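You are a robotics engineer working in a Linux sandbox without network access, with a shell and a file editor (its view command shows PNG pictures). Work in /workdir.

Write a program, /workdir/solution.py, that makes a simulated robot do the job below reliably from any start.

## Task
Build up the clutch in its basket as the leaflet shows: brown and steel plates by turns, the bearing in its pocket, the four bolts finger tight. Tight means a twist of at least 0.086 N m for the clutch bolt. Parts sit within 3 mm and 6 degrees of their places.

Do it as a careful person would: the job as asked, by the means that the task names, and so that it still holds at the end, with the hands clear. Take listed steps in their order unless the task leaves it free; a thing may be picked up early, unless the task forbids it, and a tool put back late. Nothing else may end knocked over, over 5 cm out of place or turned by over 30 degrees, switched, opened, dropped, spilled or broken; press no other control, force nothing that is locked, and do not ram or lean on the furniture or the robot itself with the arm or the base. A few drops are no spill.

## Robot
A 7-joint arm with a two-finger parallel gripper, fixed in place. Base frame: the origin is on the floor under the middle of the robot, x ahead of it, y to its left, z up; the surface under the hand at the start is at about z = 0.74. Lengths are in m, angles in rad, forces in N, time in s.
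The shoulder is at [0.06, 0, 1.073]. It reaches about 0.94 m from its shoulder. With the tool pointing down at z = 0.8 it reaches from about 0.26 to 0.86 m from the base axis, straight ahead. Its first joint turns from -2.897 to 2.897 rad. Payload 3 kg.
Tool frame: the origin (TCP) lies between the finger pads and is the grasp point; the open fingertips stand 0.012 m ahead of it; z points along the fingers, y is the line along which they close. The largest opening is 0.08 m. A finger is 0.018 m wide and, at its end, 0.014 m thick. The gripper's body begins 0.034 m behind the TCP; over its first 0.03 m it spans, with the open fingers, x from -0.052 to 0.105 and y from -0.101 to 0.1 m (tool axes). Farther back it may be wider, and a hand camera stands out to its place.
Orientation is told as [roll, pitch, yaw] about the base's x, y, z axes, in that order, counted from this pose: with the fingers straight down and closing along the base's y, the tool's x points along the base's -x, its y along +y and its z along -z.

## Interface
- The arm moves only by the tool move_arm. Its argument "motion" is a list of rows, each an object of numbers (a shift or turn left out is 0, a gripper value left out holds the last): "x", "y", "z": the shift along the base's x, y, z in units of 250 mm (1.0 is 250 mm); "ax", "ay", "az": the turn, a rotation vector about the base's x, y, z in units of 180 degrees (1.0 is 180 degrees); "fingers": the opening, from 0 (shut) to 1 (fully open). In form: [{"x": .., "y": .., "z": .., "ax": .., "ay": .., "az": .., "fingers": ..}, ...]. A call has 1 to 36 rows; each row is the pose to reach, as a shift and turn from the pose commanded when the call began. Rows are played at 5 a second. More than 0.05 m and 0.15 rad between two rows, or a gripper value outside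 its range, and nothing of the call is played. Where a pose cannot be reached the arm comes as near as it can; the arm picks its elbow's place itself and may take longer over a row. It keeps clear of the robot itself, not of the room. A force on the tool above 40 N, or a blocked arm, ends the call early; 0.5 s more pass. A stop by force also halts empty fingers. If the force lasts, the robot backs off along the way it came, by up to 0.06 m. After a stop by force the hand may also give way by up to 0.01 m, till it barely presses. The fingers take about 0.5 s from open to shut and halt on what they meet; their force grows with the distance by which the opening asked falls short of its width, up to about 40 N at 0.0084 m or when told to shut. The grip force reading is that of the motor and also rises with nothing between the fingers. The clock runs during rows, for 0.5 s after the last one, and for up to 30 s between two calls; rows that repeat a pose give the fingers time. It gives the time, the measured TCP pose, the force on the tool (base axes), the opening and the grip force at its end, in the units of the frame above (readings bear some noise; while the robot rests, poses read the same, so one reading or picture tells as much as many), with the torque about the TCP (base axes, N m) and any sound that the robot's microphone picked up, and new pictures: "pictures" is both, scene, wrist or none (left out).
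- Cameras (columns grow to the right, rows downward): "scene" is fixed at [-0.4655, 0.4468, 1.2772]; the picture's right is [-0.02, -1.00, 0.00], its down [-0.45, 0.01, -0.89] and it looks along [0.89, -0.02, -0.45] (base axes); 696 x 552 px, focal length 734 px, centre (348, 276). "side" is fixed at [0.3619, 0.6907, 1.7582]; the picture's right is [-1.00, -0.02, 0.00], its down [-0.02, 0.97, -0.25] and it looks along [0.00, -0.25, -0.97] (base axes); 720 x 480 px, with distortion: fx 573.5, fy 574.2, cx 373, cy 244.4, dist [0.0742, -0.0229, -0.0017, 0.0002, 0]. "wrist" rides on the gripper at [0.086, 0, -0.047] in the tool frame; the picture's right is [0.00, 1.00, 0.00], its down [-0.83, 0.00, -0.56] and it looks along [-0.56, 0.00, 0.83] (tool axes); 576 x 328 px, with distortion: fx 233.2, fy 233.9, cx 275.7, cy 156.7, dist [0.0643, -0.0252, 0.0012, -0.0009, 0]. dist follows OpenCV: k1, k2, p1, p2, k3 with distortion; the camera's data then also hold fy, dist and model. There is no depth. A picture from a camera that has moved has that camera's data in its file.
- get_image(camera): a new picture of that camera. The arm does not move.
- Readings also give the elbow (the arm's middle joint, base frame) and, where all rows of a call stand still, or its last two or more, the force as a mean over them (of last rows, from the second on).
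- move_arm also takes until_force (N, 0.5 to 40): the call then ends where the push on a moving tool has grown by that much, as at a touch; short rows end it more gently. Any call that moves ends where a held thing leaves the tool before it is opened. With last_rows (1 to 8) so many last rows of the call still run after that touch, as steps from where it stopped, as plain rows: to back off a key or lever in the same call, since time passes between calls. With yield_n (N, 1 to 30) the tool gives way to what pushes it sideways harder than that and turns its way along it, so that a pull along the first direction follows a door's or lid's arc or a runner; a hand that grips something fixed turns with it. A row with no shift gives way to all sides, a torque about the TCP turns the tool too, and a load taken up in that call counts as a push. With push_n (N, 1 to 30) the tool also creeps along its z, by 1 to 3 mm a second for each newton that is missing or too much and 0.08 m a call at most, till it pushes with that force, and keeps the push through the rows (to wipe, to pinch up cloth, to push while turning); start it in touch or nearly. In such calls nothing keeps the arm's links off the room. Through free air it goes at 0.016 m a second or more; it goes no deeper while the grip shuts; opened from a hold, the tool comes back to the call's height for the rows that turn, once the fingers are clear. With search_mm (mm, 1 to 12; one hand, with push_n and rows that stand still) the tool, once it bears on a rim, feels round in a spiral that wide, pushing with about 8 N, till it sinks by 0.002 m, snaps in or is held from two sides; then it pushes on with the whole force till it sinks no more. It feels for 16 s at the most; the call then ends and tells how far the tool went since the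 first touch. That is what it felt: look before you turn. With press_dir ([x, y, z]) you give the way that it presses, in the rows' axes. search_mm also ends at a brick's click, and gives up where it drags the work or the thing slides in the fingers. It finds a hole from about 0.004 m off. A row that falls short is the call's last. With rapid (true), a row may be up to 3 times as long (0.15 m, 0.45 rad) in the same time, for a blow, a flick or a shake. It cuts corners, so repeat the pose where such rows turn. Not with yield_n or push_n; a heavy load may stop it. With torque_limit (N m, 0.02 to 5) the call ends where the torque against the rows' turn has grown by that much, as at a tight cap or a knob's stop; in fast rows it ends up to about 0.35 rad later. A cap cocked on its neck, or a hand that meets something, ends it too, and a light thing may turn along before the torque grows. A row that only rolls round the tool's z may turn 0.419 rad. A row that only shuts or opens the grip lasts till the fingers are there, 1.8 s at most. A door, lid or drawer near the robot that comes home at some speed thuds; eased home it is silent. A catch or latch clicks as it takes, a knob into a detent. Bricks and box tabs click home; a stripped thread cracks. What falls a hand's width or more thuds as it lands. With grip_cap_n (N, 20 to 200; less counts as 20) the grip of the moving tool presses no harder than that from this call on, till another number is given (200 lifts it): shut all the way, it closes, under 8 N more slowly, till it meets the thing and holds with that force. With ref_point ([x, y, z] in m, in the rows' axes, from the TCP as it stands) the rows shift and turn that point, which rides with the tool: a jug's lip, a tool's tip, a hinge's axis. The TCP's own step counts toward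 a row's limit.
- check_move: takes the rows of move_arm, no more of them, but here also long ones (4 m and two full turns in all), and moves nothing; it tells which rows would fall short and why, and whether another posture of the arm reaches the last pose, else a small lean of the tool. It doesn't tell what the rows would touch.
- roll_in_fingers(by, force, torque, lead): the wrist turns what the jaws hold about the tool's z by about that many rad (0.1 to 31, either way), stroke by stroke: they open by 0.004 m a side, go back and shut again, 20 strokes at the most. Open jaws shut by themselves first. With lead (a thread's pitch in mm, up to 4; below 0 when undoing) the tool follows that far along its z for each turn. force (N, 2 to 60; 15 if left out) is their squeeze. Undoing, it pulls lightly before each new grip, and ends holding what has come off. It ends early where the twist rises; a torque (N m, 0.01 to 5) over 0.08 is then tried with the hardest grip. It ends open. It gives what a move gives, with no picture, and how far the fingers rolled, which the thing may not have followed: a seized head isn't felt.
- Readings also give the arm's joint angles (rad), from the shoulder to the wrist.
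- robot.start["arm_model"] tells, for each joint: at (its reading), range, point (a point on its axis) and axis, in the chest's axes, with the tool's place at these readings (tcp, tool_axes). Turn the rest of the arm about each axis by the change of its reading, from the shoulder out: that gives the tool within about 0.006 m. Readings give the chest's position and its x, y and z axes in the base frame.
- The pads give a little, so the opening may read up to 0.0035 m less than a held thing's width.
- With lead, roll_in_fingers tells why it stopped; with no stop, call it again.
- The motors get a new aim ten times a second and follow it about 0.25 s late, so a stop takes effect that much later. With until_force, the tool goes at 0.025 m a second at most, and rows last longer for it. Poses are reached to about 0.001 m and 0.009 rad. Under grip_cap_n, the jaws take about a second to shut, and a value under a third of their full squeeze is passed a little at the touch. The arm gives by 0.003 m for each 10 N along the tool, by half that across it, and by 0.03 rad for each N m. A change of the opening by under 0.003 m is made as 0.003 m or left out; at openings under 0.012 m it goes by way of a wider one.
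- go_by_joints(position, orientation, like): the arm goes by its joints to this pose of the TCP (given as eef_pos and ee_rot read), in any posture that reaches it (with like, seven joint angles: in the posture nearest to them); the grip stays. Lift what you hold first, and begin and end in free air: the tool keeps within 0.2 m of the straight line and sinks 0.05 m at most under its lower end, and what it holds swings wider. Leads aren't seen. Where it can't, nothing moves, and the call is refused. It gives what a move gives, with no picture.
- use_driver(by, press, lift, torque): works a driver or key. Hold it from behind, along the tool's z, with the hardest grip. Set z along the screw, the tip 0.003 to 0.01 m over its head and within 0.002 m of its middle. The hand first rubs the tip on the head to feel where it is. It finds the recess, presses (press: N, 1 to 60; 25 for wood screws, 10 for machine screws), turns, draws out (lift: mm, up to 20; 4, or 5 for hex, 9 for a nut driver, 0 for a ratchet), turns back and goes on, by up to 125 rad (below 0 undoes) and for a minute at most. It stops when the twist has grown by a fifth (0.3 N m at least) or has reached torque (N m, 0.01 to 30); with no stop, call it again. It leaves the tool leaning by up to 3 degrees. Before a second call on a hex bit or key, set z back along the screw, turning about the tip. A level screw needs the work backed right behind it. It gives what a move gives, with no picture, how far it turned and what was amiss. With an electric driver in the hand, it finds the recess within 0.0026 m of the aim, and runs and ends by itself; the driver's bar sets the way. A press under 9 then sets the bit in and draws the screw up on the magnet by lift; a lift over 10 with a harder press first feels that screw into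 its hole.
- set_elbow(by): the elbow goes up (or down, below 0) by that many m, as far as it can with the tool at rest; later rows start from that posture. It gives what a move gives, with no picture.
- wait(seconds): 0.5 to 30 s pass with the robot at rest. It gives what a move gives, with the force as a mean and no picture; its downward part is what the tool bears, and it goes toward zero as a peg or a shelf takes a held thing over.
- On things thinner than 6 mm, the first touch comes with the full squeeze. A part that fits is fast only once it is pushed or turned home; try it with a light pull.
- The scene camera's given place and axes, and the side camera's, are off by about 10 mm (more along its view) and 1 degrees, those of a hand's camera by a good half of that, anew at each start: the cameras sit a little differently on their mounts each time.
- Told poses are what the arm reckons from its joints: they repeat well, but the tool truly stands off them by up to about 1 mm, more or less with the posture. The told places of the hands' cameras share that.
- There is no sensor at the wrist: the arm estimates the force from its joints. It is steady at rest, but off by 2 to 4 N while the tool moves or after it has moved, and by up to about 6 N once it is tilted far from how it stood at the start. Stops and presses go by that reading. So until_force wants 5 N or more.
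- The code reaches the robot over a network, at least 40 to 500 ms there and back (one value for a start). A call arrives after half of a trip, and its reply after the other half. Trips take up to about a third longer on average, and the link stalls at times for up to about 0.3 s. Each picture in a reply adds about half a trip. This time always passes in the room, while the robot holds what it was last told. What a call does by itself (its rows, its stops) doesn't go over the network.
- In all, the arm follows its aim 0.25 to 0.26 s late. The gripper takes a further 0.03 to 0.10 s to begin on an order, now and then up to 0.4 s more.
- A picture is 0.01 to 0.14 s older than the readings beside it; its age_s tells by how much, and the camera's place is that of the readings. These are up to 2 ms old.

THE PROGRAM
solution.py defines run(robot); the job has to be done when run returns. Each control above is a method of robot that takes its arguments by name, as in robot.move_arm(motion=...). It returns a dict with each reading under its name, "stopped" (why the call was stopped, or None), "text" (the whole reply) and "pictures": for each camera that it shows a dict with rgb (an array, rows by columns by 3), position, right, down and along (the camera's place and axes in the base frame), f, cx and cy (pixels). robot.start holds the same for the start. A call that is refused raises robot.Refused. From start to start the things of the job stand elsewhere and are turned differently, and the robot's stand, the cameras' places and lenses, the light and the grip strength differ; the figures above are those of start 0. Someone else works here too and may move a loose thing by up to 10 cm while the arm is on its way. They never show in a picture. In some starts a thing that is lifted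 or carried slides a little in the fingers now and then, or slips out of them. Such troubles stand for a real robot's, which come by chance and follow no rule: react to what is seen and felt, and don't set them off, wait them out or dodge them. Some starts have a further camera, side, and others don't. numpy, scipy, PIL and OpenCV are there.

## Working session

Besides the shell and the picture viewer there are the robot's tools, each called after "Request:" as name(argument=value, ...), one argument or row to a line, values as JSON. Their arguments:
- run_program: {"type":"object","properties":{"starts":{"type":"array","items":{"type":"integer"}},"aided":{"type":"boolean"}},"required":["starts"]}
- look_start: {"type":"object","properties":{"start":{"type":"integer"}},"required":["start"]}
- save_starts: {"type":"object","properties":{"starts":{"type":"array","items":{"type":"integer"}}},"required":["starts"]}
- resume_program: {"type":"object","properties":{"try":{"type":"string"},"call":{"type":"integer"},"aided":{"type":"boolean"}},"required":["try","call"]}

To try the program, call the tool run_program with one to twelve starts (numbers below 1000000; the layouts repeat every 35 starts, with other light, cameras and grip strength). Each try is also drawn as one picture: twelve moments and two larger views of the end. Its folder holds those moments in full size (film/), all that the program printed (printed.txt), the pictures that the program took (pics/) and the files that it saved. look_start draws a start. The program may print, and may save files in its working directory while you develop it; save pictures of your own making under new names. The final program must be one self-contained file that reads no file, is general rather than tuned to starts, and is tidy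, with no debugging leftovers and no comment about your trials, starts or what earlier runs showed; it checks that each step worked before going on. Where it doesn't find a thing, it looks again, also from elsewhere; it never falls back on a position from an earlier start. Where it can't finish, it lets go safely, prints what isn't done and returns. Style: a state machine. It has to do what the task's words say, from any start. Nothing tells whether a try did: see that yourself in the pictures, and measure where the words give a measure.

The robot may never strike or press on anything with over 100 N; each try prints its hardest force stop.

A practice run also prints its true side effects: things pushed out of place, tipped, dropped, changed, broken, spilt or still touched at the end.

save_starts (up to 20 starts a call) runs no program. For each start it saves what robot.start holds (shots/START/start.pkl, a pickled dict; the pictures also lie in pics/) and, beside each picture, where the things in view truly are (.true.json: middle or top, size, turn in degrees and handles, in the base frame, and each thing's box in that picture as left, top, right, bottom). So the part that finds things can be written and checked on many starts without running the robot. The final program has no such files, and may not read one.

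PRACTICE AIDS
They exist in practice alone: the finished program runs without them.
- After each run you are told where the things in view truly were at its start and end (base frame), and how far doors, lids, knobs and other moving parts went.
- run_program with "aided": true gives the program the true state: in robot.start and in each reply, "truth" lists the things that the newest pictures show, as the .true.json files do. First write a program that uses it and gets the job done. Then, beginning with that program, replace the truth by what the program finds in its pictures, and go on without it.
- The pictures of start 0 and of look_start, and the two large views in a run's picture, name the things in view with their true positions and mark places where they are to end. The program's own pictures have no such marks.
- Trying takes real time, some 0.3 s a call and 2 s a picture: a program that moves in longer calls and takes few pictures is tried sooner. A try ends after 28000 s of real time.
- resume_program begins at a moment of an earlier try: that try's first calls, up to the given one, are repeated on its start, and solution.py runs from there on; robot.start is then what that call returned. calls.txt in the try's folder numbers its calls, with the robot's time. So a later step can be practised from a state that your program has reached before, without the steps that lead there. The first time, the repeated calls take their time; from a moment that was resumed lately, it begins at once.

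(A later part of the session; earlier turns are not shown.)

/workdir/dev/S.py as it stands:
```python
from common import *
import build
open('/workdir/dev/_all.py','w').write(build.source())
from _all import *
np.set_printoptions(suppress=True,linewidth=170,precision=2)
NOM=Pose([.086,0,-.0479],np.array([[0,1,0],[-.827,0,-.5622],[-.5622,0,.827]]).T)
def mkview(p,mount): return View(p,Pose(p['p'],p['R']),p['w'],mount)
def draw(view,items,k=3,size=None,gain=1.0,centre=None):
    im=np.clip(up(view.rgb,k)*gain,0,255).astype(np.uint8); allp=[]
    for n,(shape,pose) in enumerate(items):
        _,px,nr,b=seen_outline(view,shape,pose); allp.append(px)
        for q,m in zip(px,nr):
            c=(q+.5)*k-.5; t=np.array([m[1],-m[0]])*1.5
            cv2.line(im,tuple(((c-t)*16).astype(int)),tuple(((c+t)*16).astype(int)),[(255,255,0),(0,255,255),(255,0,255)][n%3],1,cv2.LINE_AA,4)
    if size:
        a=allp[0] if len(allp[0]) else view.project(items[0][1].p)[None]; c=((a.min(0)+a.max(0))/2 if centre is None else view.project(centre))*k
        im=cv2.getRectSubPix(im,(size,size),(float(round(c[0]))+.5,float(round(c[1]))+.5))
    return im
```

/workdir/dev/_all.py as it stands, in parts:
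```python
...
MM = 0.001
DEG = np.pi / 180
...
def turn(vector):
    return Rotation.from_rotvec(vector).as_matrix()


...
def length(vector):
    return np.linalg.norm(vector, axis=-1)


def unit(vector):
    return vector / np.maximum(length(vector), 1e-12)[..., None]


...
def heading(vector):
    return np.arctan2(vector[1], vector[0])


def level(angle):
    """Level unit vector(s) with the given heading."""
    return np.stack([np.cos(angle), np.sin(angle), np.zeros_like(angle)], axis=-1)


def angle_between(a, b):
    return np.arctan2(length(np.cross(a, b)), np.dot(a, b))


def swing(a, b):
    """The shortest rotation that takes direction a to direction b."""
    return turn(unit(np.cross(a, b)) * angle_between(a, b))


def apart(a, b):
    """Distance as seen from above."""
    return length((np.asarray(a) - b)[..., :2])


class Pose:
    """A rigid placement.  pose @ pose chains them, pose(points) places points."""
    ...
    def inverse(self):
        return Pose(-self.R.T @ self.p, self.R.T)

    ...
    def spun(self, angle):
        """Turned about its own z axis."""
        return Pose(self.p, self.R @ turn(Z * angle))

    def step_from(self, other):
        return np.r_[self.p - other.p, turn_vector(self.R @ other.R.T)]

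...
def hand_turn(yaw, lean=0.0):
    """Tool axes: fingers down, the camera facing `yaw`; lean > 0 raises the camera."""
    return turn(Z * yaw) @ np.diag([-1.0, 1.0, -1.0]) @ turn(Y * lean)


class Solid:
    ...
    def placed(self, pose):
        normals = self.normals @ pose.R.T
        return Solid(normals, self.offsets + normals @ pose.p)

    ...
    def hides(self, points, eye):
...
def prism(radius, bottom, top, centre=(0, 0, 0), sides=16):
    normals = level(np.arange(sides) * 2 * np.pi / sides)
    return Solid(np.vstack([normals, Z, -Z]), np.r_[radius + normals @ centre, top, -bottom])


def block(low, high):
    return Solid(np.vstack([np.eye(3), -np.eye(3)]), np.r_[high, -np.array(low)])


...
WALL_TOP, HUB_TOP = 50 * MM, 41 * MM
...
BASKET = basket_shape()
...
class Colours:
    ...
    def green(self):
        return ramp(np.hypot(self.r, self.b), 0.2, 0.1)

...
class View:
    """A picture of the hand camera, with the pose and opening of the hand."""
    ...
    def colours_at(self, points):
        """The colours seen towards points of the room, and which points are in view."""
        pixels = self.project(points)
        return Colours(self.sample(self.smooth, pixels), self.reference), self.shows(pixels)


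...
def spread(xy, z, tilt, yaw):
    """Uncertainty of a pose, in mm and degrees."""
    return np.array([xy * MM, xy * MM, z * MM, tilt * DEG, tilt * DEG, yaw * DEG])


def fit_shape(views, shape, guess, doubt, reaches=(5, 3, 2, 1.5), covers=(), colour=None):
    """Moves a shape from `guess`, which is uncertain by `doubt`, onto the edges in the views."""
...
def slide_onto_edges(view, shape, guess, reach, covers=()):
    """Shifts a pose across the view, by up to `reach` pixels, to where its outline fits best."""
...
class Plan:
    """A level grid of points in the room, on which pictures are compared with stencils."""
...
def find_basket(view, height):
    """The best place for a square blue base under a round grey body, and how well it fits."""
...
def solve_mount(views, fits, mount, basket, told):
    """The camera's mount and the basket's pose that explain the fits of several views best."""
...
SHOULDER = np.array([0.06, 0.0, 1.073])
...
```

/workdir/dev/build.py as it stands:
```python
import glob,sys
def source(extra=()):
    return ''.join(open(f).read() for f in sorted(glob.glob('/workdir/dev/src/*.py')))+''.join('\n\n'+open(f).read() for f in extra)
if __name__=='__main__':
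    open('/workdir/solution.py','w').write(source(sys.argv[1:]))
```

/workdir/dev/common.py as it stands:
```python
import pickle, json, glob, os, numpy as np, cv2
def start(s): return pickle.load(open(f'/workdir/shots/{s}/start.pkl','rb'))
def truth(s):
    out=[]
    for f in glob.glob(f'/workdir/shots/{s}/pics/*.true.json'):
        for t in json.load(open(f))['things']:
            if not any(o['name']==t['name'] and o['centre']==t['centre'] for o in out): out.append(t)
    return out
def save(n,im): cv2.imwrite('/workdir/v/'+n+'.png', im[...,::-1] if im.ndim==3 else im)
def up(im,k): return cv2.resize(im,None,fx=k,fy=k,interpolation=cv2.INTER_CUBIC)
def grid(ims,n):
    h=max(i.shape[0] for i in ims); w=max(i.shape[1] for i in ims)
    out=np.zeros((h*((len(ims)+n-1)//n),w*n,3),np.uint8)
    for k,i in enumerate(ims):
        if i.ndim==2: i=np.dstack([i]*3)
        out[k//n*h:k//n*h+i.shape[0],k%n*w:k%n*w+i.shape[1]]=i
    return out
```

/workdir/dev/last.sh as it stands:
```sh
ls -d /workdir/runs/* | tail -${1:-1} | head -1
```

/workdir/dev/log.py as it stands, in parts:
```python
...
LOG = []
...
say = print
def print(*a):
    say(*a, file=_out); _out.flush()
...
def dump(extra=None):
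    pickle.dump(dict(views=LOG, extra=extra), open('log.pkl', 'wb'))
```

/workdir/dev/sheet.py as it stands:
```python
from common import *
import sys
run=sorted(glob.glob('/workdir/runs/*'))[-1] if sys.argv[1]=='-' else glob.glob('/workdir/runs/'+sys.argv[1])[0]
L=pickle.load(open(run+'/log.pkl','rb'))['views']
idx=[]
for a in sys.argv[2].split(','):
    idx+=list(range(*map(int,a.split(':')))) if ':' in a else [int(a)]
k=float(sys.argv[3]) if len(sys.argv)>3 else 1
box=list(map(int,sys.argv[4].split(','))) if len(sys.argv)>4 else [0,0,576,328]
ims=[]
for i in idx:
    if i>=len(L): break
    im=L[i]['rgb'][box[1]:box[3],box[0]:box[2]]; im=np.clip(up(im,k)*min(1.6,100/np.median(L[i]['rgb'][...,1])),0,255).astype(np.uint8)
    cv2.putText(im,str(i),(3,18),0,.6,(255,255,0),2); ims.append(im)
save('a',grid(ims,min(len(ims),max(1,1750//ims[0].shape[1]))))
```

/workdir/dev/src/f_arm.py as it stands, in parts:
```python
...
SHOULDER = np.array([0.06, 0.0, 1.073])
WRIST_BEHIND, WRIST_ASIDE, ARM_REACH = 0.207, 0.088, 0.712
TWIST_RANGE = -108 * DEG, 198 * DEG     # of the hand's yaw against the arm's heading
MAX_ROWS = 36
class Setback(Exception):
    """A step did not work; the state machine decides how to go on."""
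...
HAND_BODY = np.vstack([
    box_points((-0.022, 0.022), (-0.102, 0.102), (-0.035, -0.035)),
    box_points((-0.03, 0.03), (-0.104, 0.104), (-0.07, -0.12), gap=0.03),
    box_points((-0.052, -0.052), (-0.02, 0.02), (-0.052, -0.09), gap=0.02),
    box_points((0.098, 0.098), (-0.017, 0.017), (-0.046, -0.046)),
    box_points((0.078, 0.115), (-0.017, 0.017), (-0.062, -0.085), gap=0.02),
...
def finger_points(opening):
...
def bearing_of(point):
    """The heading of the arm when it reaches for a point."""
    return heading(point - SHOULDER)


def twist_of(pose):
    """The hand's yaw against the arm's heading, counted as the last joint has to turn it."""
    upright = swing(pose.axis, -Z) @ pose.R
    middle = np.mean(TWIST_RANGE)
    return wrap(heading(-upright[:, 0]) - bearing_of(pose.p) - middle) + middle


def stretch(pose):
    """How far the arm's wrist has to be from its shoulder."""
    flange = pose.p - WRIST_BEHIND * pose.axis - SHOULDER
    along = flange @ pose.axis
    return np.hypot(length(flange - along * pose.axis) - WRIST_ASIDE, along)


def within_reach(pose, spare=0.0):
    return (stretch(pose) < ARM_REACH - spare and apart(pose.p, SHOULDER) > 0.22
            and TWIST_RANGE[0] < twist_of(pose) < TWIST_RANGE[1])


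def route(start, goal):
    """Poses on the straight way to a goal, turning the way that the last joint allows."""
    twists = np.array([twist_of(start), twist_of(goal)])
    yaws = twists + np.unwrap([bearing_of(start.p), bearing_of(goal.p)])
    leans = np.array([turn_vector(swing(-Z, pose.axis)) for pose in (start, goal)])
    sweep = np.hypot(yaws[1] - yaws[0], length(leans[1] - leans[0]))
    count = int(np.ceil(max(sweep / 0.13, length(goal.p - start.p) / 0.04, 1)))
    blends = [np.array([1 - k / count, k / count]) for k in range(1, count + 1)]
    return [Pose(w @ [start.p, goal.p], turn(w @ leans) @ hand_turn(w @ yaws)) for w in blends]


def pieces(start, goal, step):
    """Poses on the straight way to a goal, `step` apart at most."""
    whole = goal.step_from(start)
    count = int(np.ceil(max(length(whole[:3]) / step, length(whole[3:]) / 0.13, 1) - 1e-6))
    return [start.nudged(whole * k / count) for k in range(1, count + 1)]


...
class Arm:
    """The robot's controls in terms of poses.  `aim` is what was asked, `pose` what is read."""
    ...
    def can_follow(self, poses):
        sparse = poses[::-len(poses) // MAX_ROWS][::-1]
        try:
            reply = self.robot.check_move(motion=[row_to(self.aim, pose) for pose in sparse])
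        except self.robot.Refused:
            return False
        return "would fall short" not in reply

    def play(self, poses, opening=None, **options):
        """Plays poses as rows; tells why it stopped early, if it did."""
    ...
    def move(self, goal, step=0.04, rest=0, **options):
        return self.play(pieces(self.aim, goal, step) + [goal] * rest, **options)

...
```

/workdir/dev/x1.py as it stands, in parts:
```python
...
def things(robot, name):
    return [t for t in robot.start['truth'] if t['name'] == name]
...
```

```bash
cd /workdir/dev; R=$(sh last.sh); cat $R/log.txt | cut -c1-200 | grep -v "^   \["
```

```text
> -53.8 [160.  81.] 11.7 [(135.0, [0.813, 0.819]), (59.0, [0.807, 0.83])] [2.5, 1.5, -0.8]
> -84.1 [-38.  99.] 10.9 [(135.0, [0.813, 0.819]), (60.0, [0.807, 0.83])] [2.4, 1.0, -0.5]
> -113.6 [65. 80.] 11.4 [(135.0, [0.813, 0.819]), (52.0, [0.807, 0.83])] [1.6, 1.2, -0.5]
> -144.3 [68. 72.] 11.4 [(135.0, [0.813, 0.819]), (50.0, [0.807, 0.83])] [2.6, -0.2, -1.9]
> -173.8 [ 15. 130.] 11.2 [(135.0, [0.813, 0.819]), (46.0, [0.807, 0.83])] [-0.4, 0.3, -0.4]
> 155.9 [48. 84.] 11.7 [(135.0, [0.813, 0.819]), (44.0, [0.807, 0.83])] [0.8, 1.0, -0.8]
bolt height [17.61 17.68 78.7 ] 0.5451898325605059 tips at 86.89809999999997
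> 74.8 [ 1. 10.] 10.7 [(135.0, [0.813, 0.819]), (44.0, [0.807, 0.83])] [-1.7, 1.4, -0.9]
> 74.8 [ 7. 14.] 10.7 [(135.0, [0.813, 0.819]), (44.0, [0.807, 0.83])] [-1.6, 1.2, -0.9]
> 74.8 [-3. 10.] 10.7 [(135.0, [0.813, 0.819]), (44.0, [0.807, 0.83])] [-1.4, 1.2, -0.9]
> 74.8 [16. 16.] 10.7 [(135.0, [0.813, 0.819]), (44.0, [0.807, 0.83])] [-1.4, 1.4, -0.9]
> 74.8 [13.  9.] 10.7 [(135.0, [0.813, 0.819]), (44.0, [0.807, 0.83])] [-1.5, 1.7, -1.0]
> 74.8 [-6. 17.] 10.7 [(135.0, [0.813, 0.819]), (44.0, [0.807, 0.83])] [-1.3, 1.8, -1.0]
bolt height [17.65 17.72 78.23] 0.4725866933753125 tips at 86.89809999999997
> -53.9 [ -2. 200.] 10.9 [(135.0, [0.813, 0.819]), (43.0, [0.807, 0.83])] [2.0, 0.7, -0.6]
> -83.8 [69. 60.] 12.0 [(135.0, [0.813, 0.819]), (39.0, [0.807, 0.83])] [0.8, 0.4, -2.0]
> -113.6 [-81. 109.] 10.9 [(135.0, [0.813, 0.819]), (39.0, [0.807, 0.83])] [1.3, 0.8, -1.1]
> -143.9 [115.  51.] 12.0 [(135.0, [0.813, 0.819]), (34.0, [0.807, 0.83])] [-0.1, 0.2, -1.4]
> -174.1 [-89.  96.] 10.9 [(135.0, [0.813, 0.819]), (35.0, [0.807, 0.83])] [1.3, 0.3, -1.8]
> 156.1 [103.  63.] 11.7 [(135.0, [0.813, 0.819]), (30.0, [0.807, 0.83])] [1.5, 0.3, -1.5]
bolt height [17.69 17.73 78.29] 0.459203623761091 tips at 86.6981
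```

```bash
cd /workdir/dev; cat > t4.py <<'EOF'
from S import *
for s in range(35):
    T=truth(s); out=[]
    for t in T:
        d=apart(np.array(t['centre']),SHOULDER); n={'friction plate':'B','steel plate':'S','pressure plate':'P','clutch spring':'sp','lifter plate':'L','release bearing':'be','clutch bolt':'bo'}.get(t['name'],t['name'])
        odd = d>0.785 or (n in('P','sp','be') and (t['tilt']>2 or t['foot_top_z'][0]>0.741)) or (n in 'BS' and t['tilt']<3 and t['centre'][2]<0.749) or (n=='L' and t['tilt']>13) or (n=='bo' and not(t['tilt'] in(100,99,101) and t['centre'][2]<0.7495))
        if odd: out.append('%s d%d t%d z%d'%(n,d*1e3,t['tilt'],t['centre'][2]*1e3-740))
    print(s,len(T),'; '.join(out))
EOF
python3 t4.py; nproc
```

```text
0 16 
1 16 S d808 t0 z11; B d871 t0 z12; P d869 t0 z9; sp d882 t0 z12; bo d686 t0 z15
2 16 sp d792 t0 z12; bo d536 t0 z15
3 16 
4 16 
5 16 L d423 t18 z13
6 16 
7 16 
8 16 S d823 t9 z8; B d791 t0 z12; P d794 t0 z9; sp d810 t0 z12
9 16 B d849 t7 z7; L d486 t18 z12; bo d536 t0 z15
10 16 B d848 t11 z11; L d544 t15 z10
11 16 S d833 t0 z11; B d846 t0 z12; P d851 t0 z9; bo d685 t95 z8
12 16 S d883 t7 z6; B d841 t0 z12; P d852 t0 z9; sp d849 t0 z12; sp d836 t0 z12
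13 16 S d797 t9 z8; B d832 t0 z12; P d804 t0 z9; sp d808 t0 z12; L d529 t20 z12
14 16 
15 16 S d800 t10 z9; B d825 t0 z12; sp d806 t0 z12; L d558 t14 z11
16 16 S d799 t0 z11; B d871 t0 z12; P d831 t0 z9; sp d850 t0 z12
17 16 L d454 t17 z12
18 16 bo d534 t113 z10
19 16 S d790 t8 z7; B d832 t0 z12; P d788 t0 z9; sp d853 t0 z12
20 16 B d785 t0 z12; bo d539 t0 z15
21 16 S d850 t11 z9; P d790 t0 z9; sp d797 t0 z12
22 16 
23 16 bo d520 t111 z9
24 16 B d807 t0 z12; P d801 t0 z9; sp d807 t0 z12; sp d842 t0 z12; sp d804 t0 z12; L d552 t15 z10; bo d591 t0 z15; bo d620 t110 z9
25 16 S d824 t8 z7; B d793 t0 z12; sp d789 t0 z12
26 16 B d799 t7 z7
27 16 S d801 t9 z8; B d874 t8 z8; P d795 t0 z9; sp d851 t0 z12
28 16 S d840 t8 z7; B d841 t0 z12; P d833 t0 z9; bo d698 t0 z15
29 16 S d831 t0 z11; B d851 t0 z12; P d812 t0 z9; sp d816 t0 z12
30 16 B d793 t0 z12; sp d805 t0 z12; L d470 t15 z10; bo d622 t0 z15
31 16 B d797 t0 z12; sp d836 t0 z12; L d482 t14 z10
32 16 B d790 t9 z9
33 16 B d795 t0 z12; L d510 t17 z12
34 16 B d859 t0 z12; P d807 t0 z9
2
```

```bash
cd /workdir/dev; python3 - <<'EOF'
s=open('src/f_arm.py').read()
old=s[s.index("def stretch(pose):"):s.index("def route(start, goal):")]
new='''def within_reach(pose, spare=0.0):
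    """Whether the arm can take a pose with its elbow up and its wrist bent the usual way."""
    flange = pose.p - WRIST_BEHIND * pose.axis - SHOULDER
    wrist = flange - WRIST_ASIDE * unit(flange - (flange @ pose.axis) * pose.axis)
    span = length(wrist)
    if not (0.2 < span < ARM_REACH - spare and TWIST_RANGE[0] < twist_of(pose) < TWIST_RANGE[1]):
        return False
    dip = FOREARM_SET - np.arcsin(wrist[2] / span) \\
        + np.arccos((FOREARM ** 2 + span ** 2 - UPPER_ARM ** 2) / (2 * FOREARM * span))
    _, sideways, up = pose.axis @ turn(Z * heading(wrist)) @ turn(Y * dip)
    return np.hypot(sideways, up) > 0.25 and -up > -0.3 * abs(sideways)


'''
s=s.replace(old,new)
s=s.replace("WRIST_BEHIND, WRIST_ASIDE, ARM_REACH = 0.207, 0.088, 0.712\n","UPPER_ARM, FOREARM, FOREARM_SET, ARM_REACH = 0.327, 0.393, 12 * DEG, 0.712\nWRIST_BEHIND, WRIST_ASIDE = 0.207, 0.088\n")
s=s.replace("length(goal.p - start.p) / 0.04, 1)))","length(goal.p - start.p) / 0.025, 1)))")
open('src/f_arm.py','w').write(s)
EOF
cat > src/g_bench.py <<'EOF'


# --------------------------------------------------------------- the bench

BENCH_HALF = 0.3                   # of the area around the basket that holds the parts
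CLUTTER = 27 * MM                  # no rack or loose part stands higher
BASKET_BULK = [block((-0.063, -0.063, -1), (0.063, 0.063, 0.012)), prism(0.06, -1, 0.02),
               prism(0.052, -1, WALL_TOP), prism(0.035, -1, 0.09)]


class Bench:
    """What is known of the work place.  Its axes are the basket's, x away from the robot."""

    def __init__(self, basket):
        self.views = []
        self.front, self.back = -BENCH_HALF, 0.19
        self.place(basket)

    def place(self, basket):
        self.basket, self.height = basket, basket.p[2]
        self.bulk = [solid.placed(basket) for solid in BASKET_BULK]
        self.covers = [solid.placed(basket) for solid in BASKET.solids]

    def holds(self, points):
        x, y, _ = np.moveaxis(self.basket.inverse()(points), -1, 0)
        return (x > self.front - 0.01) & (x < self.back + 0.005) & (np.abs(y) < BENCH_HALF)

    def distance(self, points, solids=None):
        """How far points are from the basket and from the leaflet that leans at the back."""
        x, _, z = np.moveaxis(self.basket.inverse()(points), -1, 0)
        from_leaflet = (self.back - x) * np.cos(20 * DEG) + z * np.sin(20 * DEG)
        return np.min([from_leaflet] + [s.distance(points) for s in solids or self.bulk], axis=0)

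    def clearance(self, points):
        """How far points are from everything that stands or may stand on the bench."""
        return np.minimum(self.distance(points), points[..., 2] - self.height - CLUTTER)

    def emptiness(self, points):
        """How surely points lie in free air: some picture shows bare bench behind them."""
        looks = [view.colours_at(points) for view in self.views]
        return np.max([colours.green() * seen for colours, seen in looks], axis=0)

    def find_ends(self):
        """Where the bare bench ends: at its edge in front and at the leaflet behind."""
        plan = Plan(self.basket, BENCH_HALF, 0.15, 2 * MM)
        x, bare = plan.local[:, 0, 0], self.emptiness(plan.points).mean(axis=1) > 0.25
        ends = ~bare & (np.abs(x) > 0.1)
        self.front, self.back = x[ends & (x < 0)].max(initial=x[0]), x[ends & (x > 0)].min(initial=x[-1])


class Pilot:
    """Takes the hand across the bench, clear of everything on it, and looks at things."""

    def __init__(self, arm, bench):
        self.arm, self.bench = arm, bench
        self.load = np.zeros((0, 3))     # points of what is held, in tool axes

    def bulk(self, opening):
        return np.vstack([HAND_BODY, finger_points(opening)[::3], self.load])

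    def overfly(self, way, points):
        """Raises the poses of a way as far as they need; None if that is not enough."""
        lifts = np.arange(0, 0.13, 0.008)
        heights = []
        for pose in way:
            clear = self.bench.clearance(pose(points) + lifts[:, None, None] * Z).min(axis=1) > 0.008
            if not clear.any():
                return None
            heights.append(pose.p[2] + lifts[clear.argmax()])
        rows = np.arange(len(way))
        fall = 0.015 * np.maximum(np.abs(rows - rows[:, None]) - 2, 0)
        heights = np.maximum(np.max(np.minimum(heights, np.max(heights)) - fall, axis=1), heights)
        return [Pose([*pose.p[:2], z], pose.R) for pose, z in zip(way, heights)]

    def path_to(self, goal, opening):
        """Up, across and down to a goal: straight, or else turning over the bench's middle."""
        start, points = self.arm.aim, self.bulk(max(opening, self.arm.opening))
        middle = self.bench.basket([-0.04, self.bench.basket.inverse()(goal.p)[1] / 2, 0.14])
        turning = [Pose(middle, turn(Z * (bearing_of(middle) - bearing_of(end.p)))
                        @ swing(end.axis, -Z) @ end.R) for end in (start, goal)]
        for stops in ([start, goal], [start, *turning, goal]):
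            way = [start] + [pose for a, b in zip(stops, stops[1:]) for pose in route(a, b)]
            way = self.overfly(way, points)
            if way is not None:
                stops = [start, *way, goal]
                path = [pose for a, b in zip(stops, stops[1:]) if length(b.step_from(a)) > 1e-6
                        for pose in pieces(a, b, 0.04)] or [goal]
                if self.arm.can_follow(path):
                    return path
        return None

    def travel(self, goal, opening=None):
        """Goes to a pose, with the fingers as given or unchanged; False if no way leads there."""
        path = self.path_to(goal, opening or 0)
        if path is None:
            return False
        if self.arm.play(path + [goal] * 3, opening):
            raise Setback(f"the arm was stopped on its way: {self.arm.reply['stopped']}")
        return True

    def viewpoints(self, target, distance, others, steep):
        """Poses that show a target, the best first: near, and unlike the other views."""
        mount, now, points = self.arm.mount, self.arm.aim, self.bulk(0.08)
        choices = []
        for twist, lean, far in itertools.product(np.arange(-90, 181, 45) * DEG, (0, 0.3, 0.55),
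                                                  (1, 1.25, 1.5)):
            R = hand_turn(bearing_of(target) + twist, lean)
            pose = Pose(target - R @ mount(Z * distance * far), R)
            camera = pose @ mount
            if within_reach(pose, 0.005) and self.bench.clearance(pose(points)).min() > 0.01:
                likeness = [angle_between(camera.axis, unit(target - v.camera.p)) for v in others]
                hidden = any(s.hides(target[None], camera.p)[0] for s in self.bench.bulk
                             if s.distance(target) > 0)
                cost = (0.15 * abs(twist_of(pose) - twist_of(now)) + 2 * (far - 1) + 3 * hidden
                        + (1.5 * (0.55 - lean) if steep else 0.3 * lean)
                        + 2 * max(0.75 - min(likeness, default=1), 0))
                choices.append((cost, pose))
        return [pose for _, pose in sorted(choices, key=lambda choice: choice[0])]

    def look(self, target, distance=0.14, others=(), steep=False):
        for pose in self.viewpoints(target, distance, others, steep)[:8]:
            if self.travel(pose, None if len(self.load) else 0.08):
                return self.snap()
        raise Setback("no viewpoint is within reach")

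    def snap(self):
        view = self.arm.view()
        if not len(self.load):
            self.bench.views = self.bench.views[-11:] + [view]
        return view

    def survey(self):
        """Pictures of the whole bench."""
        stations = [(-0.13, 0.18), (-0.13, 0), (-0.13, -0.18), (0.08, -0.18), (0.1, 0), (0.08, 0.18)]
        views = [self.look(self.bench.basket([x, y, 0]), 0.23, steep=True) for x, y in stations]
        self.bench.views = list(views)
        self.bench.find_ends()
        return views


def spot_basket(arm, height):
    """Yields likely poses of the basket, from the first picture and then from other places."""
    view = View(arm.robot.start["pictures"]["wrist"], arm.pose, arm.opening, arm.mount)
    first = bearing_of(arm.pose.p)
    for offset, reach in itertools.product((0, 0.4, -0.4, 0.8, -0.8), (0.55, 0.68)):
        score, basket = find_basket(view, height)
        if score > 0.15:
            quarters = np.round((bearing_of(basket.p) - basket.yaw) / (90 * DEG))
            yield basket.spun(quarters * 90 * DEG)
        place = [*SHOULDER[:2], height + 0.3] + reach * level(first + offset)
        goal = Pose(place, hand_turn(first + offset))
        arm.move(Pose([*arm.aim.p[:2], place[2]], arm.aim.R))
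        arm.play(route(arm.aim, goal) + [goal] * 3)
        view = arm.view()


def measure_basket(arm, basket):
    """The basket's exact pose, which also calibrates the camera; None if it is not there."""
    told, views, fits = arm.mount, [], []
    for distance, twist, lean in [(0.2, 0, 0), (0.15, -90, 0), (0.15, 0, 0), (0.16, 0, -0.3),
                                  (0.15, 90, 0), (0.125, 90, 0.55), (0.15, 180, 0)]:
        R = hand_turn(bearing_of(basket.p) + twist * DEG, lean)
        goal = Pose(basket(Z * 0.035) - R @ arm.mount(Z * distance), R)
        arm.play(route(arm.aim, goal) + [goal] * 3, 0.08)
        view = arm.view()
        guess = slide_onto_edges(view, BASKET, basket, 24 if len(views) < 2 else 9)
        fit = fit_shape([view], BASKET, guess, spread(6, 6, 1, 2), (7, 5, 3, 2, 1.5))
        if fit.quality > 0.3:
            views, fits = views + [view], fits + [fit]
            arm.mount, basket = solve_mount(views, fits, arm.mount, basket, told)
        elif len(views) < 2:
            break
    if len(views) >= 5:
        return basket
    arm.mount = told
    return None
EOF
cat > x8.py <<'EOF'
def run(robot):
    arm = Arm(robot)
    basket = next(filter(None, (measure_basket(arm, b) for b in spot_basket(arm, 0.74))))
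    bench = Bench(basket); pilot = Pilot(arm, bench)
    try:
        pilot.survey()
        say(len(LOG), round(bench.front * 1e3), round(bench.back * 1e3), round(bench.height * 1e3, 1), round(basket.yaw / DEG, 1))
    finally:
        dump((basket.p, basket.yaw, arm.mount.p, arm.mount.R))
EOF
sed -i 's/heights = np.maximum(np.max(np.minimum(heights, np.max(heights)) - fall, axis=1), heights)/heights = np.max(heights - fall, axis=1)/' src/g_bench.py
python3 build.py log.py x8.py
```

```text
(no output)
```

Request:
run_program(
  starts=[12,15],
  aided=true,
)

```text
start 12: the program ran to its end; ended at 47 s after 32 calls; force stops 0; side effects: none; picture: runs/018_start12/film.png
truly, at the start (base frame, m): friction plate middle [0.439, 0.375, 0.752], turned -49.0 degrees; steel plate middle [0.595, 0.225, 0.751], turned -45.0 degrees; friction plate middle [0.305, 0.536, 0.752], turned -46.0 degrees; steel plate middle [0.72, 0.315, 0.751], turned -42.0 degrees; friction plate middle [0.413, 0.624, 0.752], turned -47.0 degrees; steel plate middle [0.798, 0.485, 0.746], turned -43.0 degrees; friction plate middle [0.49, 0.723, 0.752], turned -45.0 degrees; pressure plate middle [0.697, 0.566, 0.749], turned -119.0 degrees; clutch spring middle [0.569, 0.374, 0.752], turned -42.0 degrees; clutch spring middle [0.569, 0.68, 0.752], turned 50.0 degrees; clutch spring middle [0.527, 0.612, 0.752], turned -81.0 degrees; clutch spring middle [0.609, 0.631, 0.752], turned -102.0 degrees; lifter plate middle [0.378, 0.454, 0.753], turned -45.0 degrees; release bearing middle [0.489, 0.284, 0.745], turned 19.0 degrees; clutch bolt middle [0.57, 0.316, 0.748], turned -39.0 degrees; clutch bolt middle [0.669, 0.383, 0.748], turned -120.0 degrees
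truly, at the end (base frame, m): friction plate middle [0.439, 0.375, 0.752], turned -49.0 degrees; steel plate middle [0.595, 0.225, 0.751], turned -45.0 degrees; friction plate middle [0.305, 0.536, 0.752], turned -46.0 degrees; steel plate middle [0.72, 0.315, 0.751], turned -42.0 degrees; friction plate middle [0.413, 0.624, 0.752], turned -47.0 degrees; steel plate middle [0.798, 0.485, 0.746], turned -43.0 degrees; friction plate middle [0.49, 0.723, 0.752], turned -45.0 degrees; pressure plate middle [0.697, 0.566, 0.749], turned -119.0 degrees; clutch spring middle [0.569, 0.374, 0.752], turned -42.0 degrees; clutch spring middle [0.569, 0.68, 0.752], turned 50.0 degrees; clutch spring middle [0.527, 0.612, 0.752], turned -81.0 degrees; clutch spring middle [0.609, 0.631, 0.752], turned -102.0 degrees; lifter plate middle [0.378, 0.454, 0.753], turned -45.0 degrees; release bearing middle [0.489, 0.284, 0.745], turned 19.0 degrees; clutch bolt middle [0.57, 0.316, 0.748], turned -39.0 degrees; clutch bolt middle [0.669, 0.383, 0.748], turned -120.0 degrees
13 -242 248 739.9 44.9

start 15: the program ran to its end; ended at 61 s after 41 calls; force stops 0; side effects: none; picture: runs/018_start15/film.png
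truly, at the start (base frame, m): friction plate middle [0.356, 0.415, 0.752], turned -51.0 degrees; steel plate middle [0.517, 0.259, 0.751], turned -49.0 degrees; friction plate middle [0.183, 0.558, 0.752], turned -47.0 degrees; steel plate middle [0.596, 0.343, 0.751], turned -47.0 degrees; friction plate middle [0.29, 0.665, 0.752], turned -45.0 degrees; steel plate middle [0.713, 0.463, 0.749], turned -44.0 degrees; friction plate middle [0.384, 0.759, 0.752], turned -45.0 degrees; pressure plate middle [0.573, 0.584, 0.749], turned -48.0 degrees; clutch spring middle [0.387, 0.626, 0.752], turned -119.0 degrees; clutch spring middle [0.421, 0.667, 0.752], turned -69.0 degrees; clutch spring middle [0.527, 0.658, 0.752], turned -56.0 degrees; clutch spring middle [0.375, 0.586, 0.752], turned -144.0 degrees; lifter plate middle [0.28, 0.513, 0.751], turned -49.0 degrees; release bearing middle [0.432, 0.341, 0.745], turned -80.0 degrees; clutch bolt middle [0.495, 0.353, 0.748], turned -124.0 degrees; clutch bolt middle [0.568, 0.432, 0.748], turned 27.0 degrees
truly, at the end (base frame, m): friction plate middle [0.356, 0.415, 0.752], turned -51.0 degrees; steel plate middle [0.517, 0.259, 0.751], turned -49.0 degrees; friction plate middle [0.183, 0.558, 0.752], turned -47.0 degrees; steel plate middle [0.596, 0.343, 0.751], turned -47.0 degrees; friction plate middle [0.29, 0.665, 0.752], turned -45.0 degrees; steel plate middle [0.713, 0.463, 0.749], turned -44.0 degrees; friction plate middle [0.384, 0.759, 0.752], turned -45.0 degrees; pressure plate middle [0.573, 0.584, 0.749], turned -48.0 degrees; clutch spring middle [0.387, 0.626, 0.752], turned -119.0 degrees; clutch spring middle [0.421, 0.667, 0.752], turned -69.0 degrees; clutch spring middle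 [0.527, 0.658, 0.752], turned -56.0 degrees; clutch spring middle [0.375, 0.586, 0.752], turned -144.0 degrees; lifter plate middle [0.28, 0.513, 0.751], turned -49.0 degrees; release bearing middle [0.432, 0.341, 0.745], turned -80.0 degrees; clutch bolt middle [0.495, 0.353, 0.748], turned -124.0 degrees; clutch bolt middle [0.568, 0.432, 0.748], turned 27.0 degrees
16 -242 228 740.2 45.1
```

```bash
cd /workdir/dev; python3 sheet.py - 8:14 1; tail -14 $(sh last.sh)/log.txt | cut -c1-150
```

```text
   [t 39.7 n16 p [458.5 509.  856.1] err [ 0.1  0.1  0.1 -1.2 -1.6 -0.7] F [-0.5, -1.1, -2.0] w 79.9 g 0  ]
   [view 9]
   [t 44.0 n15 p [202.3 526.2 886.4] err [0.5 0.6 0.1 3.5 0.7 3.1] F [0.0, -2.1, -0.3] w 79.9 g 0  ]
   [view 10]
   [t 47.2 n10 p [322.9 410.4 886.4] err [-0.1 -0.1  0.1  1.4  2.3  1.7] F [-0.9, -0.6, -1.0] w 79.9 g 0  ]
   [view 11]
   [t 50.5 n10 p [447.7 298.6 886.1] err [-0.4  0.3 -0.2 -2.2 -2.6  3.9] F [-2.3, 0.0, -0.1] w 79.9 g 0  ]
   [view 12]
   [t 54.1 n12 p [595.9 444.9 885.7] err [-0.4  0.  -0.6  3.1 -2.4  0.6] F [-2.2, -1.4, 0.7] w 79.9 g 0  ]
   [view 13]
   [t 57.3 n10 p [484.3 575.4 886.1] err [-0.3 -0.2 -0.2  3.8  4.5 -2.4] F [-0.3, 0.8, -0.4] w 79.9 g 0  ]
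   [view 14]
   [t 60.6 n10 p [346.6 678.7 885.9] err [-0.4 -0.2 -0.4 -0.6 -3.4  0.3] F [-1.4, -1.2, -2.4] w 79.9 g 0  ]
   [view 15]
```

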